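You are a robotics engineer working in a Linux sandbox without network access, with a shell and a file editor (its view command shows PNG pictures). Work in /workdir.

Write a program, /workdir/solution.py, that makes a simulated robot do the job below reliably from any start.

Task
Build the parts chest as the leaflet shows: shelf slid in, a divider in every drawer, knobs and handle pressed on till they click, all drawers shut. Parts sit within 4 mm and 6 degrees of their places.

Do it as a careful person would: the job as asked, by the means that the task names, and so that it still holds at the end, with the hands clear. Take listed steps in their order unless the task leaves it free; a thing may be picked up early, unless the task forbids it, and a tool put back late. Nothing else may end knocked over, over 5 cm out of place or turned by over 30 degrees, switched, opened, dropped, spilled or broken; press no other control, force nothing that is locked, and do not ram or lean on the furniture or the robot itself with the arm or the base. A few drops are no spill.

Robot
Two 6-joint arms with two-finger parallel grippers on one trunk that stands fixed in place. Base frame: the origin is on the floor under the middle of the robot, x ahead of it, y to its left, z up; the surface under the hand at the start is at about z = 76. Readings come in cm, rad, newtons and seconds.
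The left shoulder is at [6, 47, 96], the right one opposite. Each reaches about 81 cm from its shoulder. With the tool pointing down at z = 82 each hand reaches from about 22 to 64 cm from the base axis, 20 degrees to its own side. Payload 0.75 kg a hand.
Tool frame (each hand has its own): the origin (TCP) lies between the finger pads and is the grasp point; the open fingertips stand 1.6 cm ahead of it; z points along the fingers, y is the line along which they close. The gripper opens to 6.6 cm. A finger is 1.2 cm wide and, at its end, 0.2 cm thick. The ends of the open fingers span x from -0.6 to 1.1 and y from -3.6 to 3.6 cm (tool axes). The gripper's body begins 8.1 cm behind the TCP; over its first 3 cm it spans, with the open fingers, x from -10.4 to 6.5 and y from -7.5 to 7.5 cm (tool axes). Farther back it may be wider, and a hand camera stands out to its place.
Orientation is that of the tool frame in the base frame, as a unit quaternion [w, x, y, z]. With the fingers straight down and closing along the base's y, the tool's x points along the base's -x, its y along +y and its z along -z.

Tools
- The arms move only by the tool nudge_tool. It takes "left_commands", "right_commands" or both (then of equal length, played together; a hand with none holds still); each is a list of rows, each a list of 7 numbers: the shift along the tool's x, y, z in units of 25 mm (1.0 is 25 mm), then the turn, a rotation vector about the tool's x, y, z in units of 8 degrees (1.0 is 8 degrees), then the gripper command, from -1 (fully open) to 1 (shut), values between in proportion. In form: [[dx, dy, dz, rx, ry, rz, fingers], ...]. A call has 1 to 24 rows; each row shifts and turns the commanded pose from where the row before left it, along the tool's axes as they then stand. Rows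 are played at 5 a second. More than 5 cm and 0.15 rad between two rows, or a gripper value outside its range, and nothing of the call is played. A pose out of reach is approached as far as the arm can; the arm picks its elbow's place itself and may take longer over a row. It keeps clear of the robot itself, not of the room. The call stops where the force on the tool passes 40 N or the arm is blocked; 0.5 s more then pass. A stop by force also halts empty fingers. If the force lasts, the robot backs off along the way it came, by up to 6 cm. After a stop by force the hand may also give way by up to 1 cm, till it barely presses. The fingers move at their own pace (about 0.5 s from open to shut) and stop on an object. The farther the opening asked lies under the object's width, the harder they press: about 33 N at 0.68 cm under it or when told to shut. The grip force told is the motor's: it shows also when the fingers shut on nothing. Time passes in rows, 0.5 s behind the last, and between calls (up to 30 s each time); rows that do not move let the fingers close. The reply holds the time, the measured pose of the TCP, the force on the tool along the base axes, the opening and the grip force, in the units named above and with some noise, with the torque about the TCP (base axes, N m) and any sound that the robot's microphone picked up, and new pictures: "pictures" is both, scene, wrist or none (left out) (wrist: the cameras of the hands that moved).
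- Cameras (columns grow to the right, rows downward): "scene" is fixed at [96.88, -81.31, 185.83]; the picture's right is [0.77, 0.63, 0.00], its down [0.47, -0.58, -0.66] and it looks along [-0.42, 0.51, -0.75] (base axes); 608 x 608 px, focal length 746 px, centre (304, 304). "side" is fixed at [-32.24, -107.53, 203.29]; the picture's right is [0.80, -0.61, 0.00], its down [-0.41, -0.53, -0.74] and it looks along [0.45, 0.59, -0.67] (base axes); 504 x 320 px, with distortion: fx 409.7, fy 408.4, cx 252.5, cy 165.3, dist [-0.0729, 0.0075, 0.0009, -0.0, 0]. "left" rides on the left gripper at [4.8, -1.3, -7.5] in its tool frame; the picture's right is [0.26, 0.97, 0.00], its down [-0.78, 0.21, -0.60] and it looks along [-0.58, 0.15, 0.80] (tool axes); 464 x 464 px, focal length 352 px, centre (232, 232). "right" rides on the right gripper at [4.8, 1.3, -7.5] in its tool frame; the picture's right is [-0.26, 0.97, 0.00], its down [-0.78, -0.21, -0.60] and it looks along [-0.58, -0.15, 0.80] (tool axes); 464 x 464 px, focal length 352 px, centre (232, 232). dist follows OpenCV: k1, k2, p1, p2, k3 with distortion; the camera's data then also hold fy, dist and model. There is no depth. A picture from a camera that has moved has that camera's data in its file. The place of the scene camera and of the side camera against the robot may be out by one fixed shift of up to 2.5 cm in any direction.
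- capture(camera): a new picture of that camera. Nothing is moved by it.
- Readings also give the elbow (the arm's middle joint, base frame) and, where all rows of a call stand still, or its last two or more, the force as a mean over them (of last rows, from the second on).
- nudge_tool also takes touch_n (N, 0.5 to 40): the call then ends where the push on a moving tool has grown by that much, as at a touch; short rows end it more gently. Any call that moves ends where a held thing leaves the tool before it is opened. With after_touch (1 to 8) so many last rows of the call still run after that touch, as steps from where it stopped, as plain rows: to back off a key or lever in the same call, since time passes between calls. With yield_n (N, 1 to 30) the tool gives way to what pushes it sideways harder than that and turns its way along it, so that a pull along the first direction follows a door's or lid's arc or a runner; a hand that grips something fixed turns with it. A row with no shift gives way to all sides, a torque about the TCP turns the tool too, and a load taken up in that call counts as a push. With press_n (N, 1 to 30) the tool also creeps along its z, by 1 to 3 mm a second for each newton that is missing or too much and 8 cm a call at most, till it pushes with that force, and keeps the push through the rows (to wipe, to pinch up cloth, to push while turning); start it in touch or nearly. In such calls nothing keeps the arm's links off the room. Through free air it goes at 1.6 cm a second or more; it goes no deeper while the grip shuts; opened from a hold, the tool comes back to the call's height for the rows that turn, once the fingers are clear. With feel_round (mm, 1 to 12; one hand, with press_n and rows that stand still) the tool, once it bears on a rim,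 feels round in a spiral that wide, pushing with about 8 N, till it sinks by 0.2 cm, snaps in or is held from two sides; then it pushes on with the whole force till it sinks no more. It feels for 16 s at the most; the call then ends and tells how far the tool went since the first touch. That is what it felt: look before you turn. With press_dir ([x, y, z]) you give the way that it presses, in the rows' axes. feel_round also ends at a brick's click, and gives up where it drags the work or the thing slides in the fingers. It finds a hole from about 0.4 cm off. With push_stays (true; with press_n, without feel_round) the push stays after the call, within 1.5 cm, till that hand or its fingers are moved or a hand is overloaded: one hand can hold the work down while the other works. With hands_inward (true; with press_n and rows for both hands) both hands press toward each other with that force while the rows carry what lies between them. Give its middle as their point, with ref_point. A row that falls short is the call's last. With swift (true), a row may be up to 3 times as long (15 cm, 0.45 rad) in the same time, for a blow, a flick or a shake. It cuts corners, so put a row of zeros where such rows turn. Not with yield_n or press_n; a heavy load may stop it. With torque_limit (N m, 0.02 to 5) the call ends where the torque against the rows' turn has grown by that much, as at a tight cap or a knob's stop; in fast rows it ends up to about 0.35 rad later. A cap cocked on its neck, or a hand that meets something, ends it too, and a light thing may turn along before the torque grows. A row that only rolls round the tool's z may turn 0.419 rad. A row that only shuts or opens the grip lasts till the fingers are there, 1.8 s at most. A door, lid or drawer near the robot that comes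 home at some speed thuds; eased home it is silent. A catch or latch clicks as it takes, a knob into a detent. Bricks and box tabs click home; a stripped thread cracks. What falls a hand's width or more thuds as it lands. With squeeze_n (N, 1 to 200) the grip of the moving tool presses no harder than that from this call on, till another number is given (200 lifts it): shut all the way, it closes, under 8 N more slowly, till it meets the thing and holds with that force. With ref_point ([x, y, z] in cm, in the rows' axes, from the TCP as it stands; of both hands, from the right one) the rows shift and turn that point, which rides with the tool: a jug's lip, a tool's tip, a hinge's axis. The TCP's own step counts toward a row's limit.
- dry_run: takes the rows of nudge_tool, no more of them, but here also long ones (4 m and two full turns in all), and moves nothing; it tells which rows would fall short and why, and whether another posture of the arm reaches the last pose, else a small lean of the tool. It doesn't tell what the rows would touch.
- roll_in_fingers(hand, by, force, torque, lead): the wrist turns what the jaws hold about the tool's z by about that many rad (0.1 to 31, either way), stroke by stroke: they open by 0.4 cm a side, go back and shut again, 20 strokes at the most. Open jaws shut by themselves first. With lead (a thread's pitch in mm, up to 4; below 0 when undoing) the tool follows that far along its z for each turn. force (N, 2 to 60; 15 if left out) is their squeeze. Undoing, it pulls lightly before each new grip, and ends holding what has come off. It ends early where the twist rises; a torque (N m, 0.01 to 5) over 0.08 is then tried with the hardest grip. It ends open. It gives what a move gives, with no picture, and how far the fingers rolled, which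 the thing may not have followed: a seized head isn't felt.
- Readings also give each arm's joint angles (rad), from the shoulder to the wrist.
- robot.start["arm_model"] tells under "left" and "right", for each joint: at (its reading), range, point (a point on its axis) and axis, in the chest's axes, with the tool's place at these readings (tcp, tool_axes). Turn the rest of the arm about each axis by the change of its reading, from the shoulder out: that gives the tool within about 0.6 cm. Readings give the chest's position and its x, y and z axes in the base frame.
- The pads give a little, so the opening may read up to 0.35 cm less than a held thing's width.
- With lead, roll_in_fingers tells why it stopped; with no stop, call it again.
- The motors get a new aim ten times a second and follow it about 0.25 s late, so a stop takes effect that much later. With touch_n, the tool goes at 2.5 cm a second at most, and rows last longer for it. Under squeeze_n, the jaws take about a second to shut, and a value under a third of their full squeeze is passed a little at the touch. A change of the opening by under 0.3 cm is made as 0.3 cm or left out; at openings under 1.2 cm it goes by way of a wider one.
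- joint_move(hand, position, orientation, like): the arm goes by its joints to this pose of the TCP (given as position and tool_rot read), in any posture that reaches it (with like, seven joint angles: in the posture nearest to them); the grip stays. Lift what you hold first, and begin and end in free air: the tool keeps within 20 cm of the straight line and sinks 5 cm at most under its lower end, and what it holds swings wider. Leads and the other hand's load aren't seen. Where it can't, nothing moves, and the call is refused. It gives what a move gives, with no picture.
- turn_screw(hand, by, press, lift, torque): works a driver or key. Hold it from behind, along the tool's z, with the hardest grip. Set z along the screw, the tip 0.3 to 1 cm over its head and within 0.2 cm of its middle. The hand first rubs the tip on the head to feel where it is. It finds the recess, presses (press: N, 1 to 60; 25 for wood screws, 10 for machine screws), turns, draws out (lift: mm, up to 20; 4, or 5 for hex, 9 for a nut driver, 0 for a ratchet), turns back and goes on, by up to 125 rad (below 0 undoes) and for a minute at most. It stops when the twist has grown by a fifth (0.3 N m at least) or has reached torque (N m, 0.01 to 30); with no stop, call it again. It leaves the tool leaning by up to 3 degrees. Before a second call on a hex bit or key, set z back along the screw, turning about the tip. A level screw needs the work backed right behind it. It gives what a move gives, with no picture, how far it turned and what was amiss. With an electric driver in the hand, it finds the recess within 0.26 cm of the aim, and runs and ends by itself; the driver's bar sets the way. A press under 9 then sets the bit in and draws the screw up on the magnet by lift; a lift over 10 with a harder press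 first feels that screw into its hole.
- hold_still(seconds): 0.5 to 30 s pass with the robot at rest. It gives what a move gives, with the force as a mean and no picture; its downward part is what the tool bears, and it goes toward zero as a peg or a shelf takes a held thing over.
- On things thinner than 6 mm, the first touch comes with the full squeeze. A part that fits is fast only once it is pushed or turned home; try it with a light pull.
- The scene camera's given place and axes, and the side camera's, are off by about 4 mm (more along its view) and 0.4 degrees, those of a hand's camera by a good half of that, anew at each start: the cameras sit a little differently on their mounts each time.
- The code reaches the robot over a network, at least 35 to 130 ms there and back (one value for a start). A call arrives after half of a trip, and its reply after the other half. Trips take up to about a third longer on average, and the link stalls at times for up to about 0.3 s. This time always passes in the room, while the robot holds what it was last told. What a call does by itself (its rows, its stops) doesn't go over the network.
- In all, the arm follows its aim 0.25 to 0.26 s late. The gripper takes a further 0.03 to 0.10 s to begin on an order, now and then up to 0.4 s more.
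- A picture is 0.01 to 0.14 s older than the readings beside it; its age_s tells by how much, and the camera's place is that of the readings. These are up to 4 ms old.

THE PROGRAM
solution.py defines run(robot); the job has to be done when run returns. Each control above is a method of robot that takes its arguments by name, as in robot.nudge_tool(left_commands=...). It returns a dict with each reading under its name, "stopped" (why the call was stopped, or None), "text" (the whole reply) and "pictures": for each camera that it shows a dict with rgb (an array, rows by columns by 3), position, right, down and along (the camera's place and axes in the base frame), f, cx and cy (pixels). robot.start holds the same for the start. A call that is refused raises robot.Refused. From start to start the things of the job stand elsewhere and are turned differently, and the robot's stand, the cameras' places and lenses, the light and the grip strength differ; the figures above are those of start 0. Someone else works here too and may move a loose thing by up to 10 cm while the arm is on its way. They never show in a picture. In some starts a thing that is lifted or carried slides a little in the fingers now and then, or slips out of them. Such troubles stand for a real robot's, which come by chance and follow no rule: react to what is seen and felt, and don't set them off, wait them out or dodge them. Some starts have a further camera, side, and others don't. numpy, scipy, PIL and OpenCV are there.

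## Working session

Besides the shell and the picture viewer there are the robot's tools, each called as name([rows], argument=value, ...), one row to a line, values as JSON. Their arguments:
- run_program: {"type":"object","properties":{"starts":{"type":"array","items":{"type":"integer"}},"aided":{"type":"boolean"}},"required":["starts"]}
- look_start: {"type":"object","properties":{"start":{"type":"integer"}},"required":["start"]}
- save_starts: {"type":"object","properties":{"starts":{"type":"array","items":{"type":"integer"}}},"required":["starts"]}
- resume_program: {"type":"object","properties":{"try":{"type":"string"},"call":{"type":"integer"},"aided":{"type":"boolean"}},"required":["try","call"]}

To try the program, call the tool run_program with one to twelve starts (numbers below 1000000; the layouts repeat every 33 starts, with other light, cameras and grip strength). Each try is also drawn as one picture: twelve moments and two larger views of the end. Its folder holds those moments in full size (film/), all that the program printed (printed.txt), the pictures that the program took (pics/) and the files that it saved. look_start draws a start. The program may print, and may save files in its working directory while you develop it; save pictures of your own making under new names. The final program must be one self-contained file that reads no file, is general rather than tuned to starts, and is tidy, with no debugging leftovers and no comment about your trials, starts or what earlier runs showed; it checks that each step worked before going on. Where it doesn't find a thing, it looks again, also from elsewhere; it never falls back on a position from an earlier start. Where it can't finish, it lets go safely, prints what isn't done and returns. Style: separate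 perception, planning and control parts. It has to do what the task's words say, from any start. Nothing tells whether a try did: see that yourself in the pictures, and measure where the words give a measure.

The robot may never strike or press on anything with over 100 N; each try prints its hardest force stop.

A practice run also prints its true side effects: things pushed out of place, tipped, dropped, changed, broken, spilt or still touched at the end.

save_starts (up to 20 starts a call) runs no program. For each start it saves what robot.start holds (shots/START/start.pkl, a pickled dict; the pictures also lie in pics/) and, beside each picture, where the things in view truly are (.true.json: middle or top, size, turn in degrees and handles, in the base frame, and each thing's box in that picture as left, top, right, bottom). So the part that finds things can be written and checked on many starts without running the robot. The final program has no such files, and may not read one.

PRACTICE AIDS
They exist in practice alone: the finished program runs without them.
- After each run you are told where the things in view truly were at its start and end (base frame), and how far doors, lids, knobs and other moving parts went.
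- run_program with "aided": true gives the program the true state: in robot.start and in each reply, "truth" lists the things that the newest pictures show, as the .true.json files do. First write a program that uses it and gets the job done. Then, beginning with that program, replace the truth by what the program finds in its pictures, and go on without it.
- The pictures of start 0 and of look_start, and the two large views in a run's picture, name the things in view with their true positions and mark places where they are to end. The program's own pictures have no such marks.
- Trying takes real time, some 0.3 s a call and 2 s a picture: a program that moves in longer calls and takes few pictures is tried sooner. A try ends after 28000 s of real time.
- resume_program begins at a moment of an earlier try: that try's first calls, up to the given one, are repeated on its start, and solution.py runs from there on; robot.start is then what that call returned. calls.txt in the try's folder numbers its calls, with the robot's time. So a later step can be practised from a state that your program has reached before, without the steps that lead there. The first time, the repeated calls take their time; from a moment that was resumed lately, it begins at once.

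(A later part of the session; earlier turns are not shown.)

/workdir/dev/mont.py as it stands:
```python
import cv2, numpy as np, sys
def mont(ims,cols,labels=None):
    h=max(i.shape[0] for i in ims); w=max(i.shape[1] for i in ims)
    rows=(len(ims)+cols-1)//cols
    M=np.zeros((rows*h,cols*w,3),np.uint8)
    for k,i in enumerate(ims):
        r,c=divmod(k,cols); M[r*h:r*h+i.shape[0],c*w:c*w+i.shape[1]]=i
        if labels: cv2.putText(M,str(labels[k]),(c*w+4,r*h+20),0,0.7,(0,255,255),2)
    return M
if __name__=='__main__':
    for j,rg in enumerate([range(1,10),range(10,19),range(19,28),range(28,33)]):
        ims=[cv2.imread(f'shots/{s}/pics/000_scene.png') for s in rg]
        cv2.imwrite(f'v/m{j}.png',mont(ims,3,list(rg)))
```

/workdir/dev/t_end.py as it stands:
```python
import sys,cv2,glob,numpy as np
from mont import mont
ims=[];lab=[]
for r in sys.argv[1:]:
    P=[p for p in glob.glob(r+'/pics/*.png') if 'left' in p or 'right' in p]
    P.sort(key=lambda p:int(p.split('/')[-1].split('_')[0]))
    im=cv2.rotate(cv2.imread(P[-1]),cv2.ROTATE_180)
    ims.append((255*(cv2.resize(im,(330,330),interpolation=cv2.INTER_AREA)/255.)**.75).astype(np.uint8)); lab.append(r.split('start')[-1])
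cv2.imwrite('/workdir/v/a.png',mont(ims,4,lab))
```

run_program(starts=[460,461,462,463,464,465,466,467,468,469,470,471])

```text
start 460: the program ran to its end; ended at 2454 s after 1611 calls; force stops 0; side effects: none; picture: runs/043_start460/film.png
truly, at the start (base frame, cm): chest case middle [59.3, 9.5, 81.3], turned -91.0 degrees; ribbed shelf middle [61.2, -23.7, 78.3], turned -88.0 degrees; small steel drawer middle [45.0, 42.1, 77.8], turned -129.0 degrees; drawer divider middle [52.2, -15.5, 78.4], turned -90.0 degrees; small steel drawer middle [46.4, 32.4, 77.8], turned -90.0 degrees; drawer divider middle [52.2, -18.7, 78.4], turned -90.0 degrees; small steel drawer middle [43.6, 21.8, 77.8], turned -64.0 degrees; drawer divider middle [52.2, -21.9, 78.4], turned -90.0 degrees; small steel drawer middle [58.2, 42.7, 77.8], turned -104.0 degrees; drawer divider middle [52.2, -25.1, 78.4], turned -90.0 degrees; small steel drawer middle [59.7, 30.3, 77.8], turned -98.0 degrees; drawer divider middle [52.2, -28.3, 78.4], turned -90.0 degrees; small steel drawer middle [58.4, 22.9, 77.8], turned -90.0 degrees; drawer divider middle [52.2, -31.5, 78.4], turned -90.0 degrees; red knob middle [61.3, -41.2, 76.9], turned 14.0 degrees; red knob middle [43.7, -3.5, 76.8], turned -92.0 degrees
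truly, at the end (base frame, cm): chest case middle [51.8, -0.5, 81.3], turned -98.0 degrees; ribbed shelf middle [51.8, -0.6, 82.2], turned -98.0 degrees; small steel drawer middle [51.0, -6.2, 79.2], turned -98.0 degrees; drawer divider middle [52.9, 4.9, 83.5], turned -8.0 degrees; small steel drawer middle [51.0, -6.2, 83.5], turned -98.0 degrees; drawer divider middle [52.2, -0.5, 79.2], turned -8.0 degrees; small steel drawer middle [51.8, -0.6, 83.5], turned -98.0 degrees; drawer divider middle [52.9, 5.1, 79.2], turned 172.0 degrees; small steel drawer middle [52.6, 5.0, 83.5], turned -98.0 degrees; drawer divider middle [51.3, -6.3, 79.2], turned 171.0 degrees; small steel drawer middle [52.6, 5.1, 79.2], turned -98.0 degrees; drawer divider middle [51.2, -6.3, 83.5], turned 172.0 degrees; small steel drawer middle [51.8, -0.5, 79.2], turned -98.0 degrees; drawer divider middle [52.1, -0.7, 83.5], turned 172.0 degrees; red knob middle [48.1, 5.7, 79.2], turned -98.0 degrees; red knob middle [46.5, -5.5, 79.2], turned -98.0 degrees
The chest is built.

start 461: the program ran to its end; ended at 2366 s after 1556 calls; force stops 0; side effects: none; picture: runs/043_start461/film.png
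truly, at the start (base frame, cm): chest case middle [54.6, 0.3, 81.3], turned 110.0 degrees; ribbed shelf middle [72.3, -29.2, 77.7], turned -18.0 degrees; small steel drawer middle [42.9, 37.5, 77.8], turned -107.0 degrees; drawer divider middle [54.0, -21.1, 78.4], turned -99.0 degrees; small steel drawer middle [44.8, 28.3, 77.8], turned -96.0 degrees; drawer divider middle [53.5, -24.3, 78.4], turned -99.0 degrees; small steel drawer middle [44.6, 20.4, 77.8], turned -85.0 degrees; drawer divider middle [53.0, -27.5, 78.4], turned -99.0 degrees; small steel drawer middle [56.8, 38.3, 77.8], turned -116.0 degrees; drawer divider middle [52.5, -30.6, 78.4], turned -99.0 degrees; small steel drawer middle [58.0, 28.7, 77.8], turned -90.0 degrees; drawer divider middle [52.0, -33.8, 78.4], turned -99.0 degrees; small steel drawer middle [58.1, 18.9, 77.8], turned -70.0 degrees; drawer divider middle [51.5, -36.9, 78.4], turned -99.0 degrees; red knob middle [43.7, -12.2, 76.8], turned -114.0 degrees; red knob middle [37.3, -18.7, 76.9], turned -164.0 degrees
truly, at the end (base frame, cm): chest case middle [52.5, -0.7, 81.3], turned -106.0 degrees; ribbed shelf middle [52.5, -0.7, 82.2], turned -106.0 degrees; small steel drawer middle [54.0, 4.8, 79.2], turned -106.0 degrees; drawer divider middle [54.3, 4.7, 79.2], turned 164.0 degrees; small steel drawer middle [54.1, 4.7, 83.5], turned -106.0 degrees; drawer divider middle [51.4, -6.0, 83.5], turned 164.0 degrees; small steel drawer middle [52.6, -0.7, 83.5], turned -106.0 degrees; drawer divider middle [52.8, -0.7, 79.2], turned 164.0 degrees; small steel drawer middle [52.6, -0.7, 79.2], turned -106.0 degrees; drawer divider middle [54.4, 4.6, 83.5], turned 164.0 degrees; small steel drawer middle [51.0, -6.2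, 79.2], turned -106.0 degrees; drawer divider middle [52.9, -0.8, 83.5], turned 164.0 degrees; small steel drawer middle [51.1, -6.0, 83.5], turned -106.0 degrees; drawer divider middle [51.3, -6.4, 79.2], turned -16.0 degrees; red knob middle [46.6, -4.8, 83.5], turned 74.0 degrees; red knob middle [48.1, 0.6, 83.5], turned 74.0 degrees
The chest is built.

start 462: the program ran to its end; ended at 2513 s after 1701 calls; force stops 0; side effects: none; picture: runs/043_start462/film.png
truly, at the start (base frame, cm): chest case middle [54.0, 7.9, 81.3], turned -122.0 degrees; ribbed shelf middle [72.1, -24.6, 77.7], turned 81.0 degrees; small steel drawer middle [44.5, 43.1, 77.8], turned -90.0 degrees; drawer divider middle [54.4, -15.5, 78.4], turned -97.0 degrees; small steel drawer middle [47.0, 35.2, 77.8], turned -96.0 degrees; drawer divider middle [54.0, -18.6, 78.4], turned -97.0 degrees; small steel drawer middle [45.0, 25.9, 77.8], turned -94.0 degrees; drawer divider middle [53.6, -21.8, 78.4], turned -97.0 degrees; small steel drawer middle [59.2, 39.7, 77.8], turned -97.0 degrees; drawer divider middle [53.2, -25.0, 78.4], turned -97.0 degrees; small steel drawer middle [59.7, 31.9, 77.8], turned -91.0 degrees; drawer divider middle [52.8, -28.2, 78.4], turned -97.0 degrees; small steel drawer middle [57.7, 23.5, 77.8], turned -71.0 degrees; drawer divider middle [52.5, -31.3, 78.4], turned -97.0 degrees; red knob middle [41.9, -8.2, 76.8], turned 175.0 degrees; red knob middle [38.8, -17.5, 76.9], turned -167.0 degrees
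truly, at the end (base frame, cm): chest case middle [52.7, 10.1, 81.3], turned -70.0 degrees; ribbed shelf middle [52.6, 10.0, 82.2], turned 110.0 degrees; small steel drawer middle [50.8, 15.4, 79.2], turned -70.0 degrees; drawer divider middle [54.9, 4.9, 83.5], turned 20.0 degrees; small steel drawer middle [52.7, 10.0, 83.5], turned -70.0 degrees; drawer divider middle [51.1, 15.4, 83.5], turned 20.0 degrees; small steel drawer middle [52.7, 10.1, 79.2], turned -70.0 degrees; drawer divider middle [54.9, 4.8, 79.2], turned 19.0 degrees; small steel drawer middle [50.8, 15.3, 83.5], turned -70.0 degrees; drawer divider middle [51.1, 15.4, 79.2], turned -160.0 degrees; small steel drawer middle [54.6, 4.7, 79.2], turned -71.0 degrees; drawer divider middle [53.0, 10.1, 83.5], turned 20.0 degrees; small steel drawer middle [54.6, 4.8, 83.5], turned -70.0 degrees; drawer divider middle [52.9, 10.2, 79.2], turned 20.0 degrees; red knob middle [50.3, 3.3, 83.5], turned -70.0 degrees; red knob middle [46.5, 13.8, 79.2], turned -70.0 degrees
The chest is built.

start 463: the program ran to its end; ended at 2118 s after 1419 calls; force stops 0; side effects: none; picture: runs/043_start463/film.png
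truly, at the start (base frame, cm): chest case middle [57.3, -12.3, 81.3], turned -99.0 degrees; ribbed shelf middle [62.7, -42.6, 78.3], turned -92.0 degrees; small steel drawer middle [42.6, 19.8, 77.8], turned -96.0 degrees; drawer divider middle [53.0, -38.3, 78.4], turned -89.0 degrees; small steel drawer middle [43.7, 12.1, 77.8], turned -89.0 degrees; drawer divider middle [53.0, -41.5, 78.4], turned -89.0 degrees; small steel drawer middle [47.4, 3.2, 77.8], turned -74.0 degrees; drawer divider middle [53.1, -44.7, 78.4], turned -89.0 degrees; small steel drawer middle [56.8, 21.9, 77.8], turned -82.0 degrees; drawer divider middle [53.1, -47.9, 78.4], turned -89.0 degrees; small steel drawer middle [58.5, 12.3, 77.8], turned -88.0 degrees; drawer divider middle [53.2, -51.1, 78.4], turned -89.0 degrees; small steel drawer middle [59.2, 4.1, 77.8], turned -96.0 degrees; drawer divider middle [53.2, -54.3, 78.4], turned -89.0 degrees; red knob middle [48.4, -30.9, 76.8], turned -85.0 degrees; red knob middle [48.4, -21.3, 76.8], turned 179.0 degrees
truly, at the end (base frame, cm): chest case middle [57.1, -1.5, 81.3], turned -155.0 degrees; ribbed shelf middle [57.1, -1.5, 82.2], turned -155.0 degrees; small steel drawer middle [62.1, 0.8, 83.5], turned -155.0 degrees; drawer divider middle [52.3, -4.1, 83.5], turned -65.0 degrees; small steel drawer middle [57.1, -1.5, 79.2], turned -155.0 degrees; drawer divider middle [62.3, 0.6, 79.2], turned -65.0 degrees; small steel drawer middle [52.1, -3.9, 79.2], turned -155.0 degrees; drawer divider middle [52.2, -4.1, 79.2], turned -65.0 degrees; small steel drawer middle [57.2, -1.5, 83.5], turned -155.0 degrees; drawer divider middle [57.3, -1.7, 79.2], turned -65.0 degrees; small steel drawer middle [62.2, 0.9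, 79.2], turned -155.0 degrees; drawer divider middle [62.2, 0.5, 83.5], turned -65.0 degrees; small steel drawer middle [52.1, -3.9, 83.5], turned -155.0 degrees; drawer divider middle [57.3, -1.8, 83.5], turned -65.0 degrees; red knob middle [60.3, 5.1, 79.2], turned -155.0 degrees; red knob middle [60.1, 5.0, 83.5], turned -155.0 degrees
The chest is built.

start 464: the program ran to its end; ended at 2215 s after 1456 calls; force stops 0; side effects: none; picture: runs/043_start464/film.png
truly, at the start (base frame, cm): chest case middle [58.9, -3.3, 81.3], turned -88.0 degrees; ribbed shelf middle [69.6, -34.3, 78.0], turned -153.0 degrees; small steel drawer middle [41.8, 31.2, 77.8], turned -77.0 degrees; drawer divider middle [52.4, -27.6, 78.4], turned -89.0 degrees; small steel drawer middle [47.7, 22.8, 77.8], turned -96.0 degrees; drawer divider middle [52.5, -30.8, 78.4], turned -89.0 degrees; small steel drawer middle [47.8, 11.3, 77.8], turned -91.0 degrees; drawer divider middle [52.5, -34.0, 78.4], turned -89.0 degrees; small steel drawer middle [54.7, 34.6, 77.8], turned -91.0 degrees; drawer divider middle [52.5, -37.2, 78.4], turned -89.0 degrees; small steel drawer middle [60.5, 23.4, 77.8], turned -84.0 degrees; drawer divider middle [52.6, -40.4, 78.4], turned -89.0 degrees; small steel drawer middle [61.6, 10.2, 77.8], turned -88.0 degrees; drawer divider middle [52.6, -43.6, 78.4], turned -89.0 degrees; red knob middle [46.0, -55.5, 76.8], turned 151.0 degrees; red knob middle [65.1, -21.9, 76.9], turned 61.0 degrees
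truly, at the end (base frame, cm): chest case middle [53.5, 5.8, 81.3], turned -87.0 degrees; ribbed shelf middle [53.5, 5.7, 82.2], turned -87.0 degrees; small steel drawer middle [53.5, 5.8, 79.2], turned -87.0 degrees; drawer divider middle [54.1, 0.2, 83.5], turned 3.0 degrees; small steel drawer middle [53.2, 11.3, 83.5], turned -87.0 degrees; drawer divider middle [54.1, 0.2, 79.2], turned 3.0 degrees; small steel drawer middle [53.2, 11.4, 79.2], turned -87.0 degrees; drawer divider middle [53.8, 5.7, 83.5], turned 3.0 degrees; small steel drawer middle [53.5, 5.7, 83.5], turned -87.0 degrees; drawer divider middle [53.8, 5.8, 79.2], turned 3.0 degrees; small steel drawer middle [53.8, 0.2, 79.2], turned -87.0 degrees; drawer divider middle [53.6, 11.3, 83.5], turned 3.0 degrees; small steel drawer middle [53.8, 0.1, 83.5], turned -87.0 degrees; drawer divider middle [53.5, 11.4, 79.2], turned 3.0 degrees; red knob middle [48.9, 5.6, 79.2], turned 93.0 degrees; red knob middle [49.2, 0.0, 79.2], turned 93.0 degrees
The chest is built.

start 465: the program ran to its end; ended at 2841 s after 1894 calls; force stops 0; side effects: none; picture: runs/043_start465/film.png
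truly, at the start (base frame, cm): chest case middle [59.6, 5.7, 81.3], turned 87.0 degrees; ribbed shelf middle [63.0, -25.2, 78.3], turned -91.0 degrees; small steel drawer middle [44.0, 43.6, 77.8], turned -93.0 degrees; drawer divider middle [50.6, -10.7, 78.4], turned -84.0 degrees; small steel drawer middle [42.2, 30.4, 77.8], turned -91.0 degrees; drawer divider middle [50.9, -13.9, 78.4], turned -84.0 degrees; small steel drawer middle [46.2, 22.9, 77.8], turned -90.0 degrees; drawer divider middle [51.2, -17.1, 78.4], turned -84.0 degrees; small steel drawer middle [66.7, 41.5, 77.8], turned -115.0 degrees; drawer divider middle [51.6, -20.3, 78.4], turned -84.0 degrees; small steel drawer middle [52.5, 34.2, 77.8], turned -87.0 degrees; drawer divider middle [51.9, -23.5, 78.4], turned -84.0 degrees; small steel drawer middle [60.5, 22.8, 77.8], turned -91.0 degrees; drawer divider middle [52.2, -26.6, 78.4], turned -84.0 degrees; red knob middle [62.7, -10.0, 76.8], turned -76.0 degrees; red knob middle [70.5, -30.4, 76.8], turned -177.0 degrees
truly, at the end (base frame, cm): chest case middle [52.8, 1.0, 81.3], turned -104.0 degrees; ribbed shelf middle [52.8, 0.9, 82.2], turned -104.0 degrees; small steel drawer middle [51.5, -4.5, 83.5], turned -104.0 degrees; drawer divider middle [51.8, -4.5, 83.5], turned -14.0 degrees; small steel drawer middle [51.5, -4.5, 79.2], turned -104.0 degrees; drawer divider middle [51.7, -4.6, 79.2], turned -14.0 degrees; small steel drawer middle [54.1, 6.5, 79.2], turned -104.0 degrees; drawer divider middle [54.4, 6.4, 79.2], turned -14.0 degrees; small steel drawer middle [52.8, 1.0, 79.2], turned -104.0 degrees; drawer divider middle [53.0, 0.8, 83.5], turned 167.0 degrees; small steel drawer middle [54.1, 6.3, 83.5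], turned -104.0 degrees; drawer divider middle [53.1, 0.9, 79.2], turned -14.0 degrees; small steel drawer middle [52.7, 0.9, 83.5], turned -103.0 degrees; drawer divider middle [54.3, 6.2, 83.5], turned 166.0 degrees; red knob middle [47.0, -3.4, 83.5], turned -104.0 degrees; red knob middle [48.3, 2.0, 83.5], turned 77.0 degrees
The chest is built.

start 466: the program ran to its end; ended at 2247 s after 1474 calls; force stops 0; side effects: none; picture: runs/043_start466/film.png
truly, at the start (base frame, cm): chest case middle [58.0, 8.3, 81.3], turned -93.0 degrees; ribbed shelf middle [68.7, -25.1, 77.9], turned 91.0 degrees; small steel drawer middle [45.0, 43.2, 77.8], turned -83.0 degrees; drawer divider middle [52.2, -16.2, 78.4], turned -97.0 degrees; small steel drawer middle [41.6, 32.0, 77.8], turned -90.0 degrees; drawer divider middle [51.8, -19.4, 78.4], turned -97.0 degrees; small steel drawer middle [42.5, 22.5, 77.8], turned -68.0 degrees; drawer divider middle [51.4, -22.6, 78.4], turned -97.0 degrees; small steel drawer middle [65.5, 43.7, 77.8], turned -67.0 degrees; drawer divider middle [51.0, -25.7, 78.4], turned -97.0 degrees; small steel drawer middle [57.3, 32.4, 77.8], turned -80.0 degrees; drawer divider middle [50.6, -28.9, 78.4], turned -97.0 degrees; small steel drawer middle [55.7, 23.7, 77.8], turned -80.0 degrees; drawer divider middle [50.2, -32.1, 78.4], turned -97.0 degrees; red knob middle [44.5, -7.9, 76.8], turned -130.0 degrees; red knob middle [39.3, -7.3, 76.9], turned 95.0 degrees
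truly, at the end (base frame, cm): chest case middle [50.7, 0.7, 81.3], turned -105.0 degrees; ribbed shelf middle [50.6, 0.6, 82.2], turned 75.0 degrees; small steel drawer middle [52.2, 6.2, 79.2], turned -105.0 degrees; drawer divider middle [52.5, 6.1, 79.2], turned 165.0 degrees; small steel drawer middle [49.3, -4.7, 83.5], turned -105.0 degrees; drawer divider middle [51.0, 0.7, 79.2], turned -15.0 degrees; small steel drawer middle [52.2, 6.1, 83.5], turned -105.0 degrees; drawer divider middle [51.0, 0.6, 83.5], turned -15.0 degrees; small steel drawer middle [50.7, 0.7, 79.2], turned -105.0 degrees; drawer divider middle [49.5, -4.8, 79.2], turned -15.0 degrees; small steel drawer middle [50.7, 0.7, 83.5], turned -105.0 degrees; small steel drawer middle [49.2, -4.8, 79.2], turned -105.0 degrees; drawer divider middle [52.5, 6.0, 83.5], turned -15.0 degrees; red knob middle [47.7, 7.3, 83.5], turned -105.0 degrees; red knob middle [44.8, -3.5, 79.2], turned -105.0 degrees; red knob middle [44.8, -3.5, 83.5], turned -105.0 degrees
The chest is built.

start 467: the program ran to its end; ended at 2934 s after 1967 calls; force stops 0; side effects: none; picture: runs/043_start467/film.png
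truly, at the start (base frame, cm): chest case middle [54.6, -6.0, 81.3], turned -91.0 degrees; ribbed shelf middle [69.1, -32.5, 77.9], turned 59.0 degrees; small steel drawer middle [41.6, 28.9, 77.8], turned -92.0 degrees; drawer divider middle [52.3, -25.1, 78.4], turned -90.0 degrees; small steel drawer middle [47.6, 21.2, 77.8], turned -82.0 degrees; drawer divider middle [52.3, -28.3, 78.4], turned -90.0 degrees; small steel drawer middle [48.0, 13.4, 77.8], turned -84.0 degrees; drawer divider middle [52.3, -31.5, 78.4], turned -90.0 degrees; small steel drawer middle [62.5, 30.8, 77.8], turned -93.0 degrees; drawer divider middle [52.4, -34.7, 78.4], turned -90.0 degrees; small steel drawer middle [58.4, 21.4, 77.8], turned -92.0 degrees; drawer divider middle [52.4, -37.9, 78.4], turned -90.0 degrees; small steel drawer middle [59.3, 11.0, 77.8], turned -80.0 degrees; drawer divider middle [52.4, -41.1, 78.4], turned -90.0 degrees; red knob middle [51.1, 7.7, 76.9], turned 102.0 degrees; red knob middle [69.8, -48.9, 76.8], turned 134.0 degrees
truly, at the end (base frame, cm): chest case middle [56.2, -3.2, 81.3], turned -99.0 degrees; ribbed shelf middle [56.2, -3.3, 82.2], turned 81.0 degrees; small steel drawer middle [55.4, -8.7, 79.2], turned -99.0 degrees; drawer divider middle [55.6, -8.8, 83.5], turned -9.0 degrees; small steel drawer middle [57.1, 2.4, 79.2], turned -98.0 degrees; drawer divider middle [56.5, -3.1, 79.2], turned -9.0 degrees; small steel drawer middle [57.1, 2.2, 83.5], turned -99.0 degrees; drawer divider middle [56.5, -3.2, 83.5], turned -9.0 degrees; small steel drawer middle [56.2, -3.2, 83.5], turned -99.0 degrees; drawer divider middle [57.4, 2.4, 79.2], turned -9.0 degrees; small steel drawer middle [56.2, -3.1, 79.2], turned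 -99.0 degrees; drawer divider middle [55.7, -8.7, 79.2], turned 171.0 degrees; small steel drawer middle [55.3, -8.7, 83.5], turned -99.0 degrees; drawer divider middle [57.4, 2.1, 83.5], turned -9.0 degrees; red knob middle [52.5, 2.9, 83.5], turned 81.0 degrees; red knob middle [50.8, -7.9, 79.2], turned 81.0 degrees
The chest is built.

start 468: the program ran to its end; ended at 2221 s after 1496 calls; force stops 0; side effects: none; picture: runs/043_start468/film.png
truly, at the start (base frame, cm): chest case middle [54.9, -5.1, 81.3], turned 84.0 degrees; ribbed shelf middle [62.0, -48.3, 77.8], turned -91.0 degrees; small steel drawer middle [44.3, 31.4, 77.8], turned -86.0 degrees; drawer divider middle [50.9, -26.3, 78.4], turned -87.0 degrees; small steel drawer middle [44.8, 20.6, 77.8], turned -91.0 degrees; drawer divider middle [51.1, -29.5, 78.4], turned -87.0 degrees; small steel drawer middle [41.4, 8.6, 77.8], turned -100.0 degrees; drawer divider middle [51.2, -32.7, 78.4], turned -87.0 degrees; small steel drawer middle [70.6, 27.0, 77.8], turned -52.0 degrees; drawer divider middle [51.4, -35.9, 78.4], turned -87.0 degrees; small steel drawer middle [56.4, 25.3, 77.8], turned -67.0 degrees; drawer divider middle [51.5, -39.1, 78.4], turned -87.0 degrees; small steel drawer middle [58.3, 12.0, 77.8], turned -82.0 degrees; drawer divider middle [51.7, -42.3, 78.4], turned -87.0 degrees; red knob middle [44.7, -16.7, 76.8], turned -135.0 degrees; red knob middle [57.0, -17.1, 76.9], turned 95.0 degrees
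truly, at the end (base frame, cm): chest case middle [54.1, 1.2, 81.3], turned -112.0 degrees; ribbed shelf middle [54.1, 1.1, 82.2], turned -112.0 degrees; small steel drawer middle [52.1, -4.0, 83.5], turned -112.0 degrees; drawer divider middle [54.4, 1.1, 83.5], turned 158.0 degrees; small steel drawer middle [56.3, 6.4, 83.5], turned -112.0 degrees; drawer divider middle [52.3, -4.1, 83.5], turned -22.0 degrees; small steel drawer middle [54.2, 1.2, 79.2], turned -112.0 degrees; drawer divider middle [56.5, 6.3, 83.5], turned -22.0 degrees; small steel drawer middle [56.2, 6.3, 79.2], turned -112.0 degrees; drawer divider middle [54.5, 1.2, 79.2], turned -22.0 degrees; small steel drawer middle [54.1, 1.1, 83.5], turned -111.0 degrees; drawer divider middle [56.5, 6.2, 79.2], turned -22.0 degrees; small steel drawer middle [52.1, -4.1, 79.2], turned -112.0 degrees; drawer divider middle [52.3, -4.2, 79.2], turned -22.0 degrees; red knob middle [49.9, 2.9, 79.2], turned -112.0 degrees; red knob middle [47.8, -2.3, 79.2], turned -112.0 degrees
The chest is built.

start 469: the program ran to its end; ended at 2688 s after 1822 calls; force stops 0; side effects: none; picture: runs/043_start469/film.png
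truly, at the start (base frame, cm): chest case middle [59.5, -7.4, 81.3], turned -85.0 degrees; ribbed shelf middle [54.7, -55.7, 76.7], turned 161.0 degrees; small steel drawer middle [44.6, 27.8, 77.8], turned -89.0 degrees; drawer divider middle [53.3, -30.8, 78.4], turned -90.0 degrees; small steel drawer middle [42.8, 17.8, 77.8], turned -84.0 degrees; drawer divider middle [53.3, -34.0, 78.4], turned -90.0 degrees; small steel drawer middle [47.7, 8.7, 77.8], turned -86.0 degrees; drawer divider middle [53.3, -37.2, 78.4], turned -90.0 degrees; small steel drawer middle [58.1, 28.1, 77.8], turned -80.0 degrees; drawer divider middle [53.2, -40.4, 78.4], turned -90.0 degrees; small steel drawer middle [54.4, 18.0, 77.8], turned -109.0 degrees; drawer divider middle [53.2, -43.6, 78.4], turned -90.0 degrees; small steel drawer middle [58.8, 6.5, 77.8], turned -100.0 degrees; drawer divider middle [53.2, -46.8, 78.4], turned -90.0 degrees; red knob middle [57.5, -21.3, 76.8], turned -164.0 degrees; red knob middle [38.8, -1.6, 76.9], turned -155.0 degrees
truly, at the end (base frame, cm): chest case middle [48.2, 6.0, 81.3], turned -87.0 degrees; ribbed shelf middle [48.2, 6.1, 82.2], turned 93.0 degrees; small steel drawer middle [48.2, 6.1, 79.2], turned -87.0 degrees; drawer divider middle [48.2, 11.8, 79.2], turned 3.0 degrees; small steel drawer middle [48.5, 0.4, 83.5], turned -87.0 degrees; drawer divider middle [48.2, 11.5, 83.5], turned 3.0 degrees; small steel drawer middle [48.2, 6.2, 83.5], turned -87.0 degrees; drawer divider middle [48.8, 0.3, 79.2], turned 3.0 degrees; small steel drawer middle [47.9, 11.6, 83.5], turned -87.0 degrees; drawer divider middle [48.5, 6.1, 79.2], turned 3.0 degrees; small steel drawer middle [48.5, 0.3, 79.2], turned -87.0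 degrees; drawer divider middle [48.5, 6.2, 83.5], turned 3.0 degrees; small steel drawer middle [47.9, 11.7, 79.2], turned -87.0 degrees; drawer divider middle [48.8, 0.4, 83.5], turned 3.0 degrees; red knob middle [43.6, 5.9, 83.5], turned 93.0 degrees; red knob middle [43.6, 5.8, 79.2], turned 93.0 degrees
The chest is built.

start 470: the program ran to its end; ended at 2643 s after 1789 calls; force stops 0; side effects: none; picture: runs/043_start470/film.png
truly, at the start (base frame, cm): chest case middle [56.9, -1.9, 81.3], turned 105.0 degrees; ribbed shelf middle [67.3, -23.0, 77.7], turned 19.0 degrees; small steel drawer middle [45.5, 42.0, 77.8], turned -73.0 degrees; drawer divider middle [50.1, -18.0, 78.4], turned -88.0 degrees; small steel drawer middle [42.0, 32.9, 77.8], turned -106.0 degrees; drawer divider middle [50.2, -21.2, 78.4], turned -88.0 degrees; small steel drawer middle [53.0, 13.9, 77.8], turned -68.0 degrees; drawer divider middle [50.3, -24.4, 78.4], turned -88.0 degrees; small steel drawer middle [62.5, 40.9, 77.8], turned -91.0 degrees; drawer divider middle [50.4, -27.6, 78.4], turned -88.0 degrees; small steel drawer middle [58.1, 32.3, 77.8], turned -86.0 degrees; drawer divider middle [50.5, -30.8, 78.4], turned -88.0 degrees; small steel drawer middle [54.1, 25.1, 77.8], turned -87.0 degrees; drawer divider middle [50.6, -34.0, 78.4], turned -88.0 degrees; red knob middle [39.6, -4.1, 76.8], turned 166.0 degrees; red knob middle [47.5, -2.3, 76.8], turned -167.0 degrees
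truly, at the end (base frame, cm): chest case middle [58.9, -1.7, 81.3], turned -153.0 degrees; ribbed shelf middle [58.7, -1.5, 82.2], turned 27.0 degrees; small steel drawer middle [53.9, -4.2, 83.5], turned -153.0 degrees; drawer divider middle [64.1, 0.6, 79.2], turned -63.0 degrees; small steel drawer middle [58.9, -1.6, 79.2], turned -153.0 degrees; drawer divider middle [54.1, -4.4, 83.5], turned 116.0 degrees; small steel drawer middle [53.9, -4.0, 79.2], turned -154.0 degrees; drawer divider middle [59.1, -1.9, 79.2], turned -63.0 degrees; small steel drawer middle [63.9, 0.8, 79.2], turned -153.0 degrees; drawer divider middle [54.1, -4.3, 79.2], turned 116.0 degrees; small steel drawer middle [63.9, 0.8, 83.5], turned -153.0 degrees; drawer divider middle [64.1, 0.6, 83.5], turned -63.0 degrees; small steel drawer middle [58.9, -1.7, 83.5], turned -153.0 degrees; drawer divider middle [58.9, -1.9, 83.5], turned -63.0 degrees; red knob middle [61.9, 5.0, 83.5], turned -153.0 degrees; red knob middle [51.8, -0.1, 83.5], turned 27.0 degrees
The chest is built.

start 471: the program ran to its end; ended at 2432 s after 1597 calls; force stops 0; side effects: none; picture: runs/043_start471/film.png
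truly, at the start (base frame, cm): chest case middle [54.8, -20.6, 81.3], turned -85.0 degrees; ribbed shelf middle [61.4, -43.8, 78.3], turned -88.0 degrees; small steel drawer middle [46.1, 20.9, 77.8], turned -86.0 degrees; drawer divider middle [51.8, -35.4, 78.4], turned -88.0 degrees; small steel drawer middle [42.6, 13.3, 77.8], turned -88.0 degrees; drawer divider middle [51.9, -38.6, 78.4], turned -88.0 degrees; small steel drawer middle [43.1, 3.2, 77.8], turned -99.0 degrees; drawer divider middle [52.0, -41.8, 78.4], turned -88.0 degrees; small steel drawer middle [59.2, 20.8, 77.8], turned -76.0 degrees; drawer divider middle [52.1, -45.0, 78.4], turned -88.0 degrees; small steel drawer middle [57.0, 12.4, 77.8], turned -92.0 degrees; drawer divider middle [52.2, -48.2, 78.4], turned -88.0 degrees; small steel drawer middle [60.5, -5.7, 77.8], turned -82.0 degrees; drawer divider middle [52.3, -51.4, 78.4], turned -88.0 degrees; red knob middle [46.0, -62.4, 76.8], turned -132.0 degrees; red knob middle [38.1, -53.4, 76.9], turned -40.0 degrees
truly, at the end (base frame, cm): chest case middle [48.3, 0.7, 81.3], turned -98.0 degrees; ribbed shelf middle [48.2, 0.7, 82.2], turned -98.0 degrees; small steel drawer middle [47.5, -4.8, 83.5], turned -99.0 degrees; drawer divider middle [47.7, -4.9, 79.2], turned 170.0 degrees; small steel drawer middle [49.1, 6.2, 83.5], turned -98.0 degrees; drawer divider middle [48.6, 0.6, 83.5], turned -9.0 degrees; small steel drawer middle [49.1, 6.3, 79.2], turned -99.0 degrees; drawer divider middle [48.7, 0.6, 79.2], turned -8.0 degrees; small steel drawer middle [48.3, 0.7, 83.5], turned -99.0 degrees; drawer divider middle [47.7, -4.9, 83.5], turned -9.0 degrees; small steel drawer middle [48.3, 0.8, 79.2], turned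 -98.0 degrees; drawer divider middle [49.4, 6.1, 83.5], turned -8.0 degrees; small steel drawer middle [47.4, -4.8, 79.2], turned -99.0 degrees; drawer divider middle [49.4, 6.2, 79.2], turned -9.0 degrees; red knob middle [43.7, 1.4, 83.5], turned 81.0 degrees; red knob middle [44.5, 7.0, 79.2], turned 81.0 degrees
The chest is built.
```

```bash
cd /workdir/dev; cat t_div.py; python3 t_end.py /workdir/runs/043_*; cp ../v/a.png ../v/end.png; python3 t_div.py /workdir/runs/043_start466; ls /workdir/runs/043_start466 /workdir/runs/043_start466/film
```

```text
import sys,cv2,glob,json,numpy as np
from mont import mont
ims=[];lab=[]
for r in sys.argv[1:]:
    P=sorted(glob.glob(r+'/pics/*_left.json'),key=lambda p:int(p.split('/')[-1].split('_')[0]))
    N=[int(p.split('/')[-1].split('_')[0]) for p in P]; J=[json.load(open(p)) for p in P]
    pick=[]
    for k in range(len(P)-3,0,-1):
        ps=np.array([J[k+i]['position'] for i in range(3)])
        if np.ptp(ps[:,:2],axis=0).max()<4 and ps[1,2]<ps[0,2]-.5 and ps[2,2]<ps[0,2] and N[k+2]-N[k]<16 and ps[0,2]<92 and (ps[0,1]>17 or ps[0,0]>40) and (not pick or N[pick[-1]]-N[k]>22): pick.append(k)
    for k in pick[:8][::-1]:
        im=cv2.rotate(cv2.imread(P[k+2][:-4]+'png'),cv2.ROTATE_180)
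        ims.append(cv2.resize(im[100:420,70:390],(200,200),interpolation=cv2.INTER_AREA)); lab.append(f'{r[-3:]} {N[k+2]}')
cv2.imwrite('/workdir/v/a.png',mont(ims,8,lab))
/workdir/runs/043_start466:
calls.txt
film
film.png
pics
printed.txt
solution.py

/workdir/runs/043_start466/film:
00_0s.png
01_53s.png
02_123s.png
03_199s.png
04_312s.png
05_500s.png
06_803s.png
07_999s.png
08_1230s.png
09_1512s.png
10_1865s.png
11_2247s.png
```

View /workdir/v/end.png

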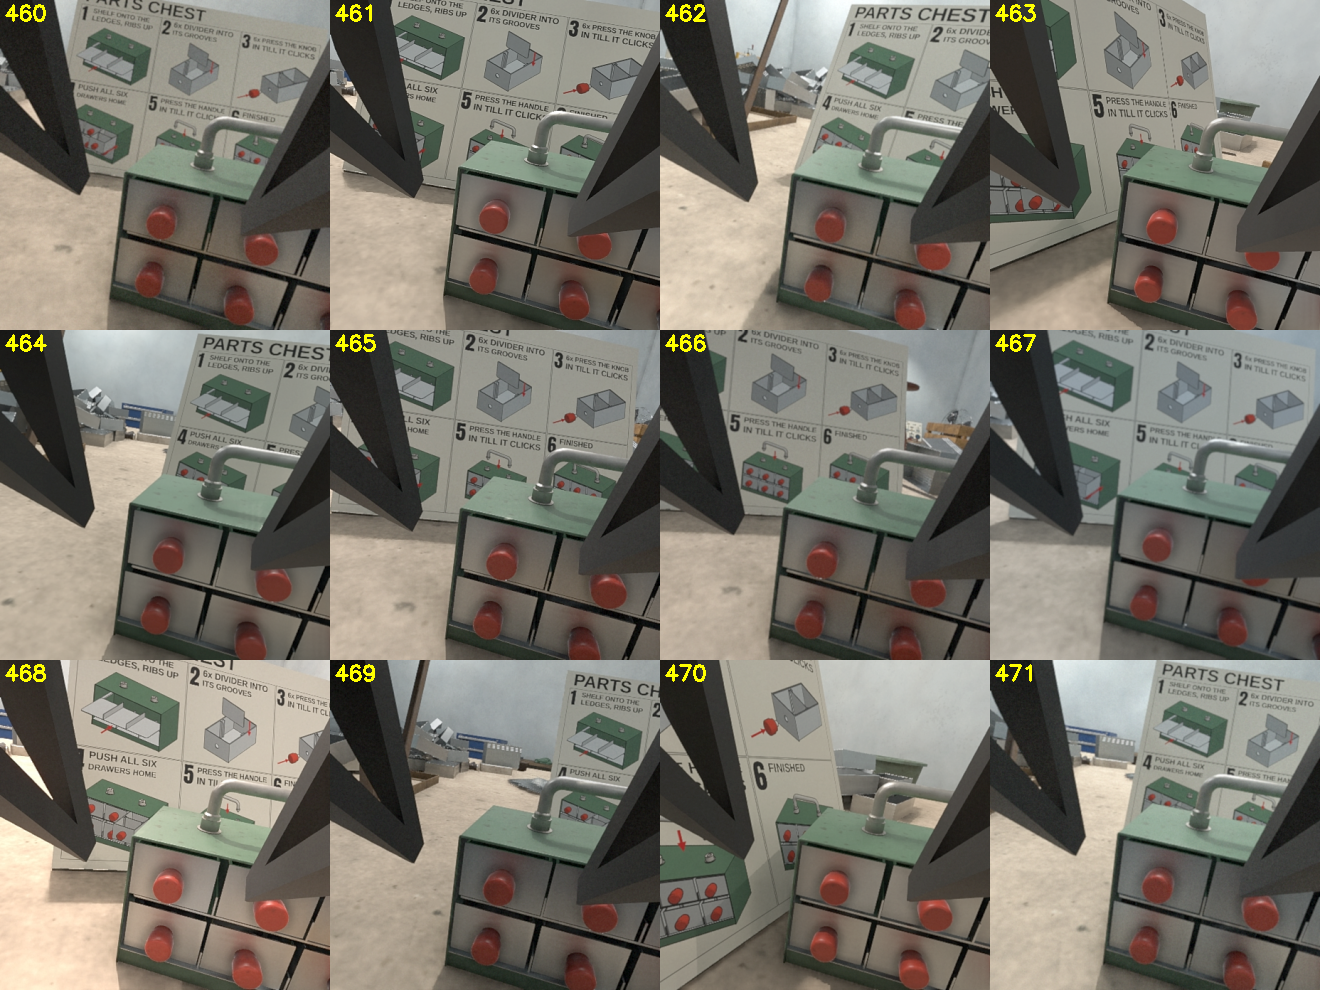

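View /workdir/v/a.png

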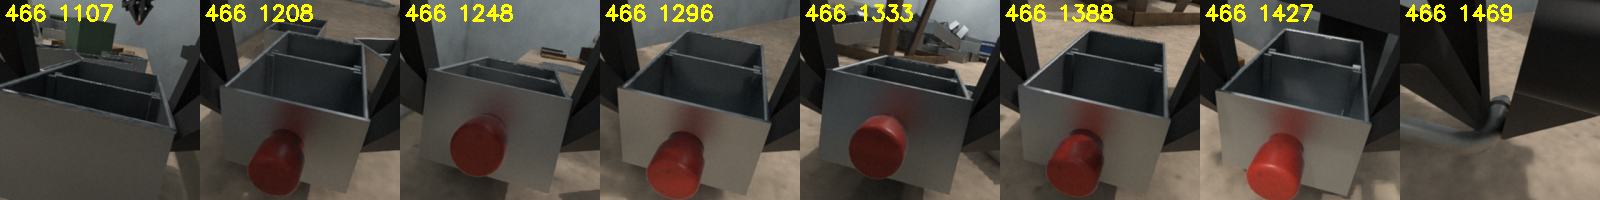

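```bash
cd /workdir && cmp solution.py dev/solution_043.py && echo "identical to tested build" && python3 -m py_compile solution.py && echo compiles && wc -l solution.py && grep -nE "open\(|pickle|truth|imwrite|\.save\(|np\.load" solution.py | head
```

```text
identical to tested build
compiles
3498 solution.py
```

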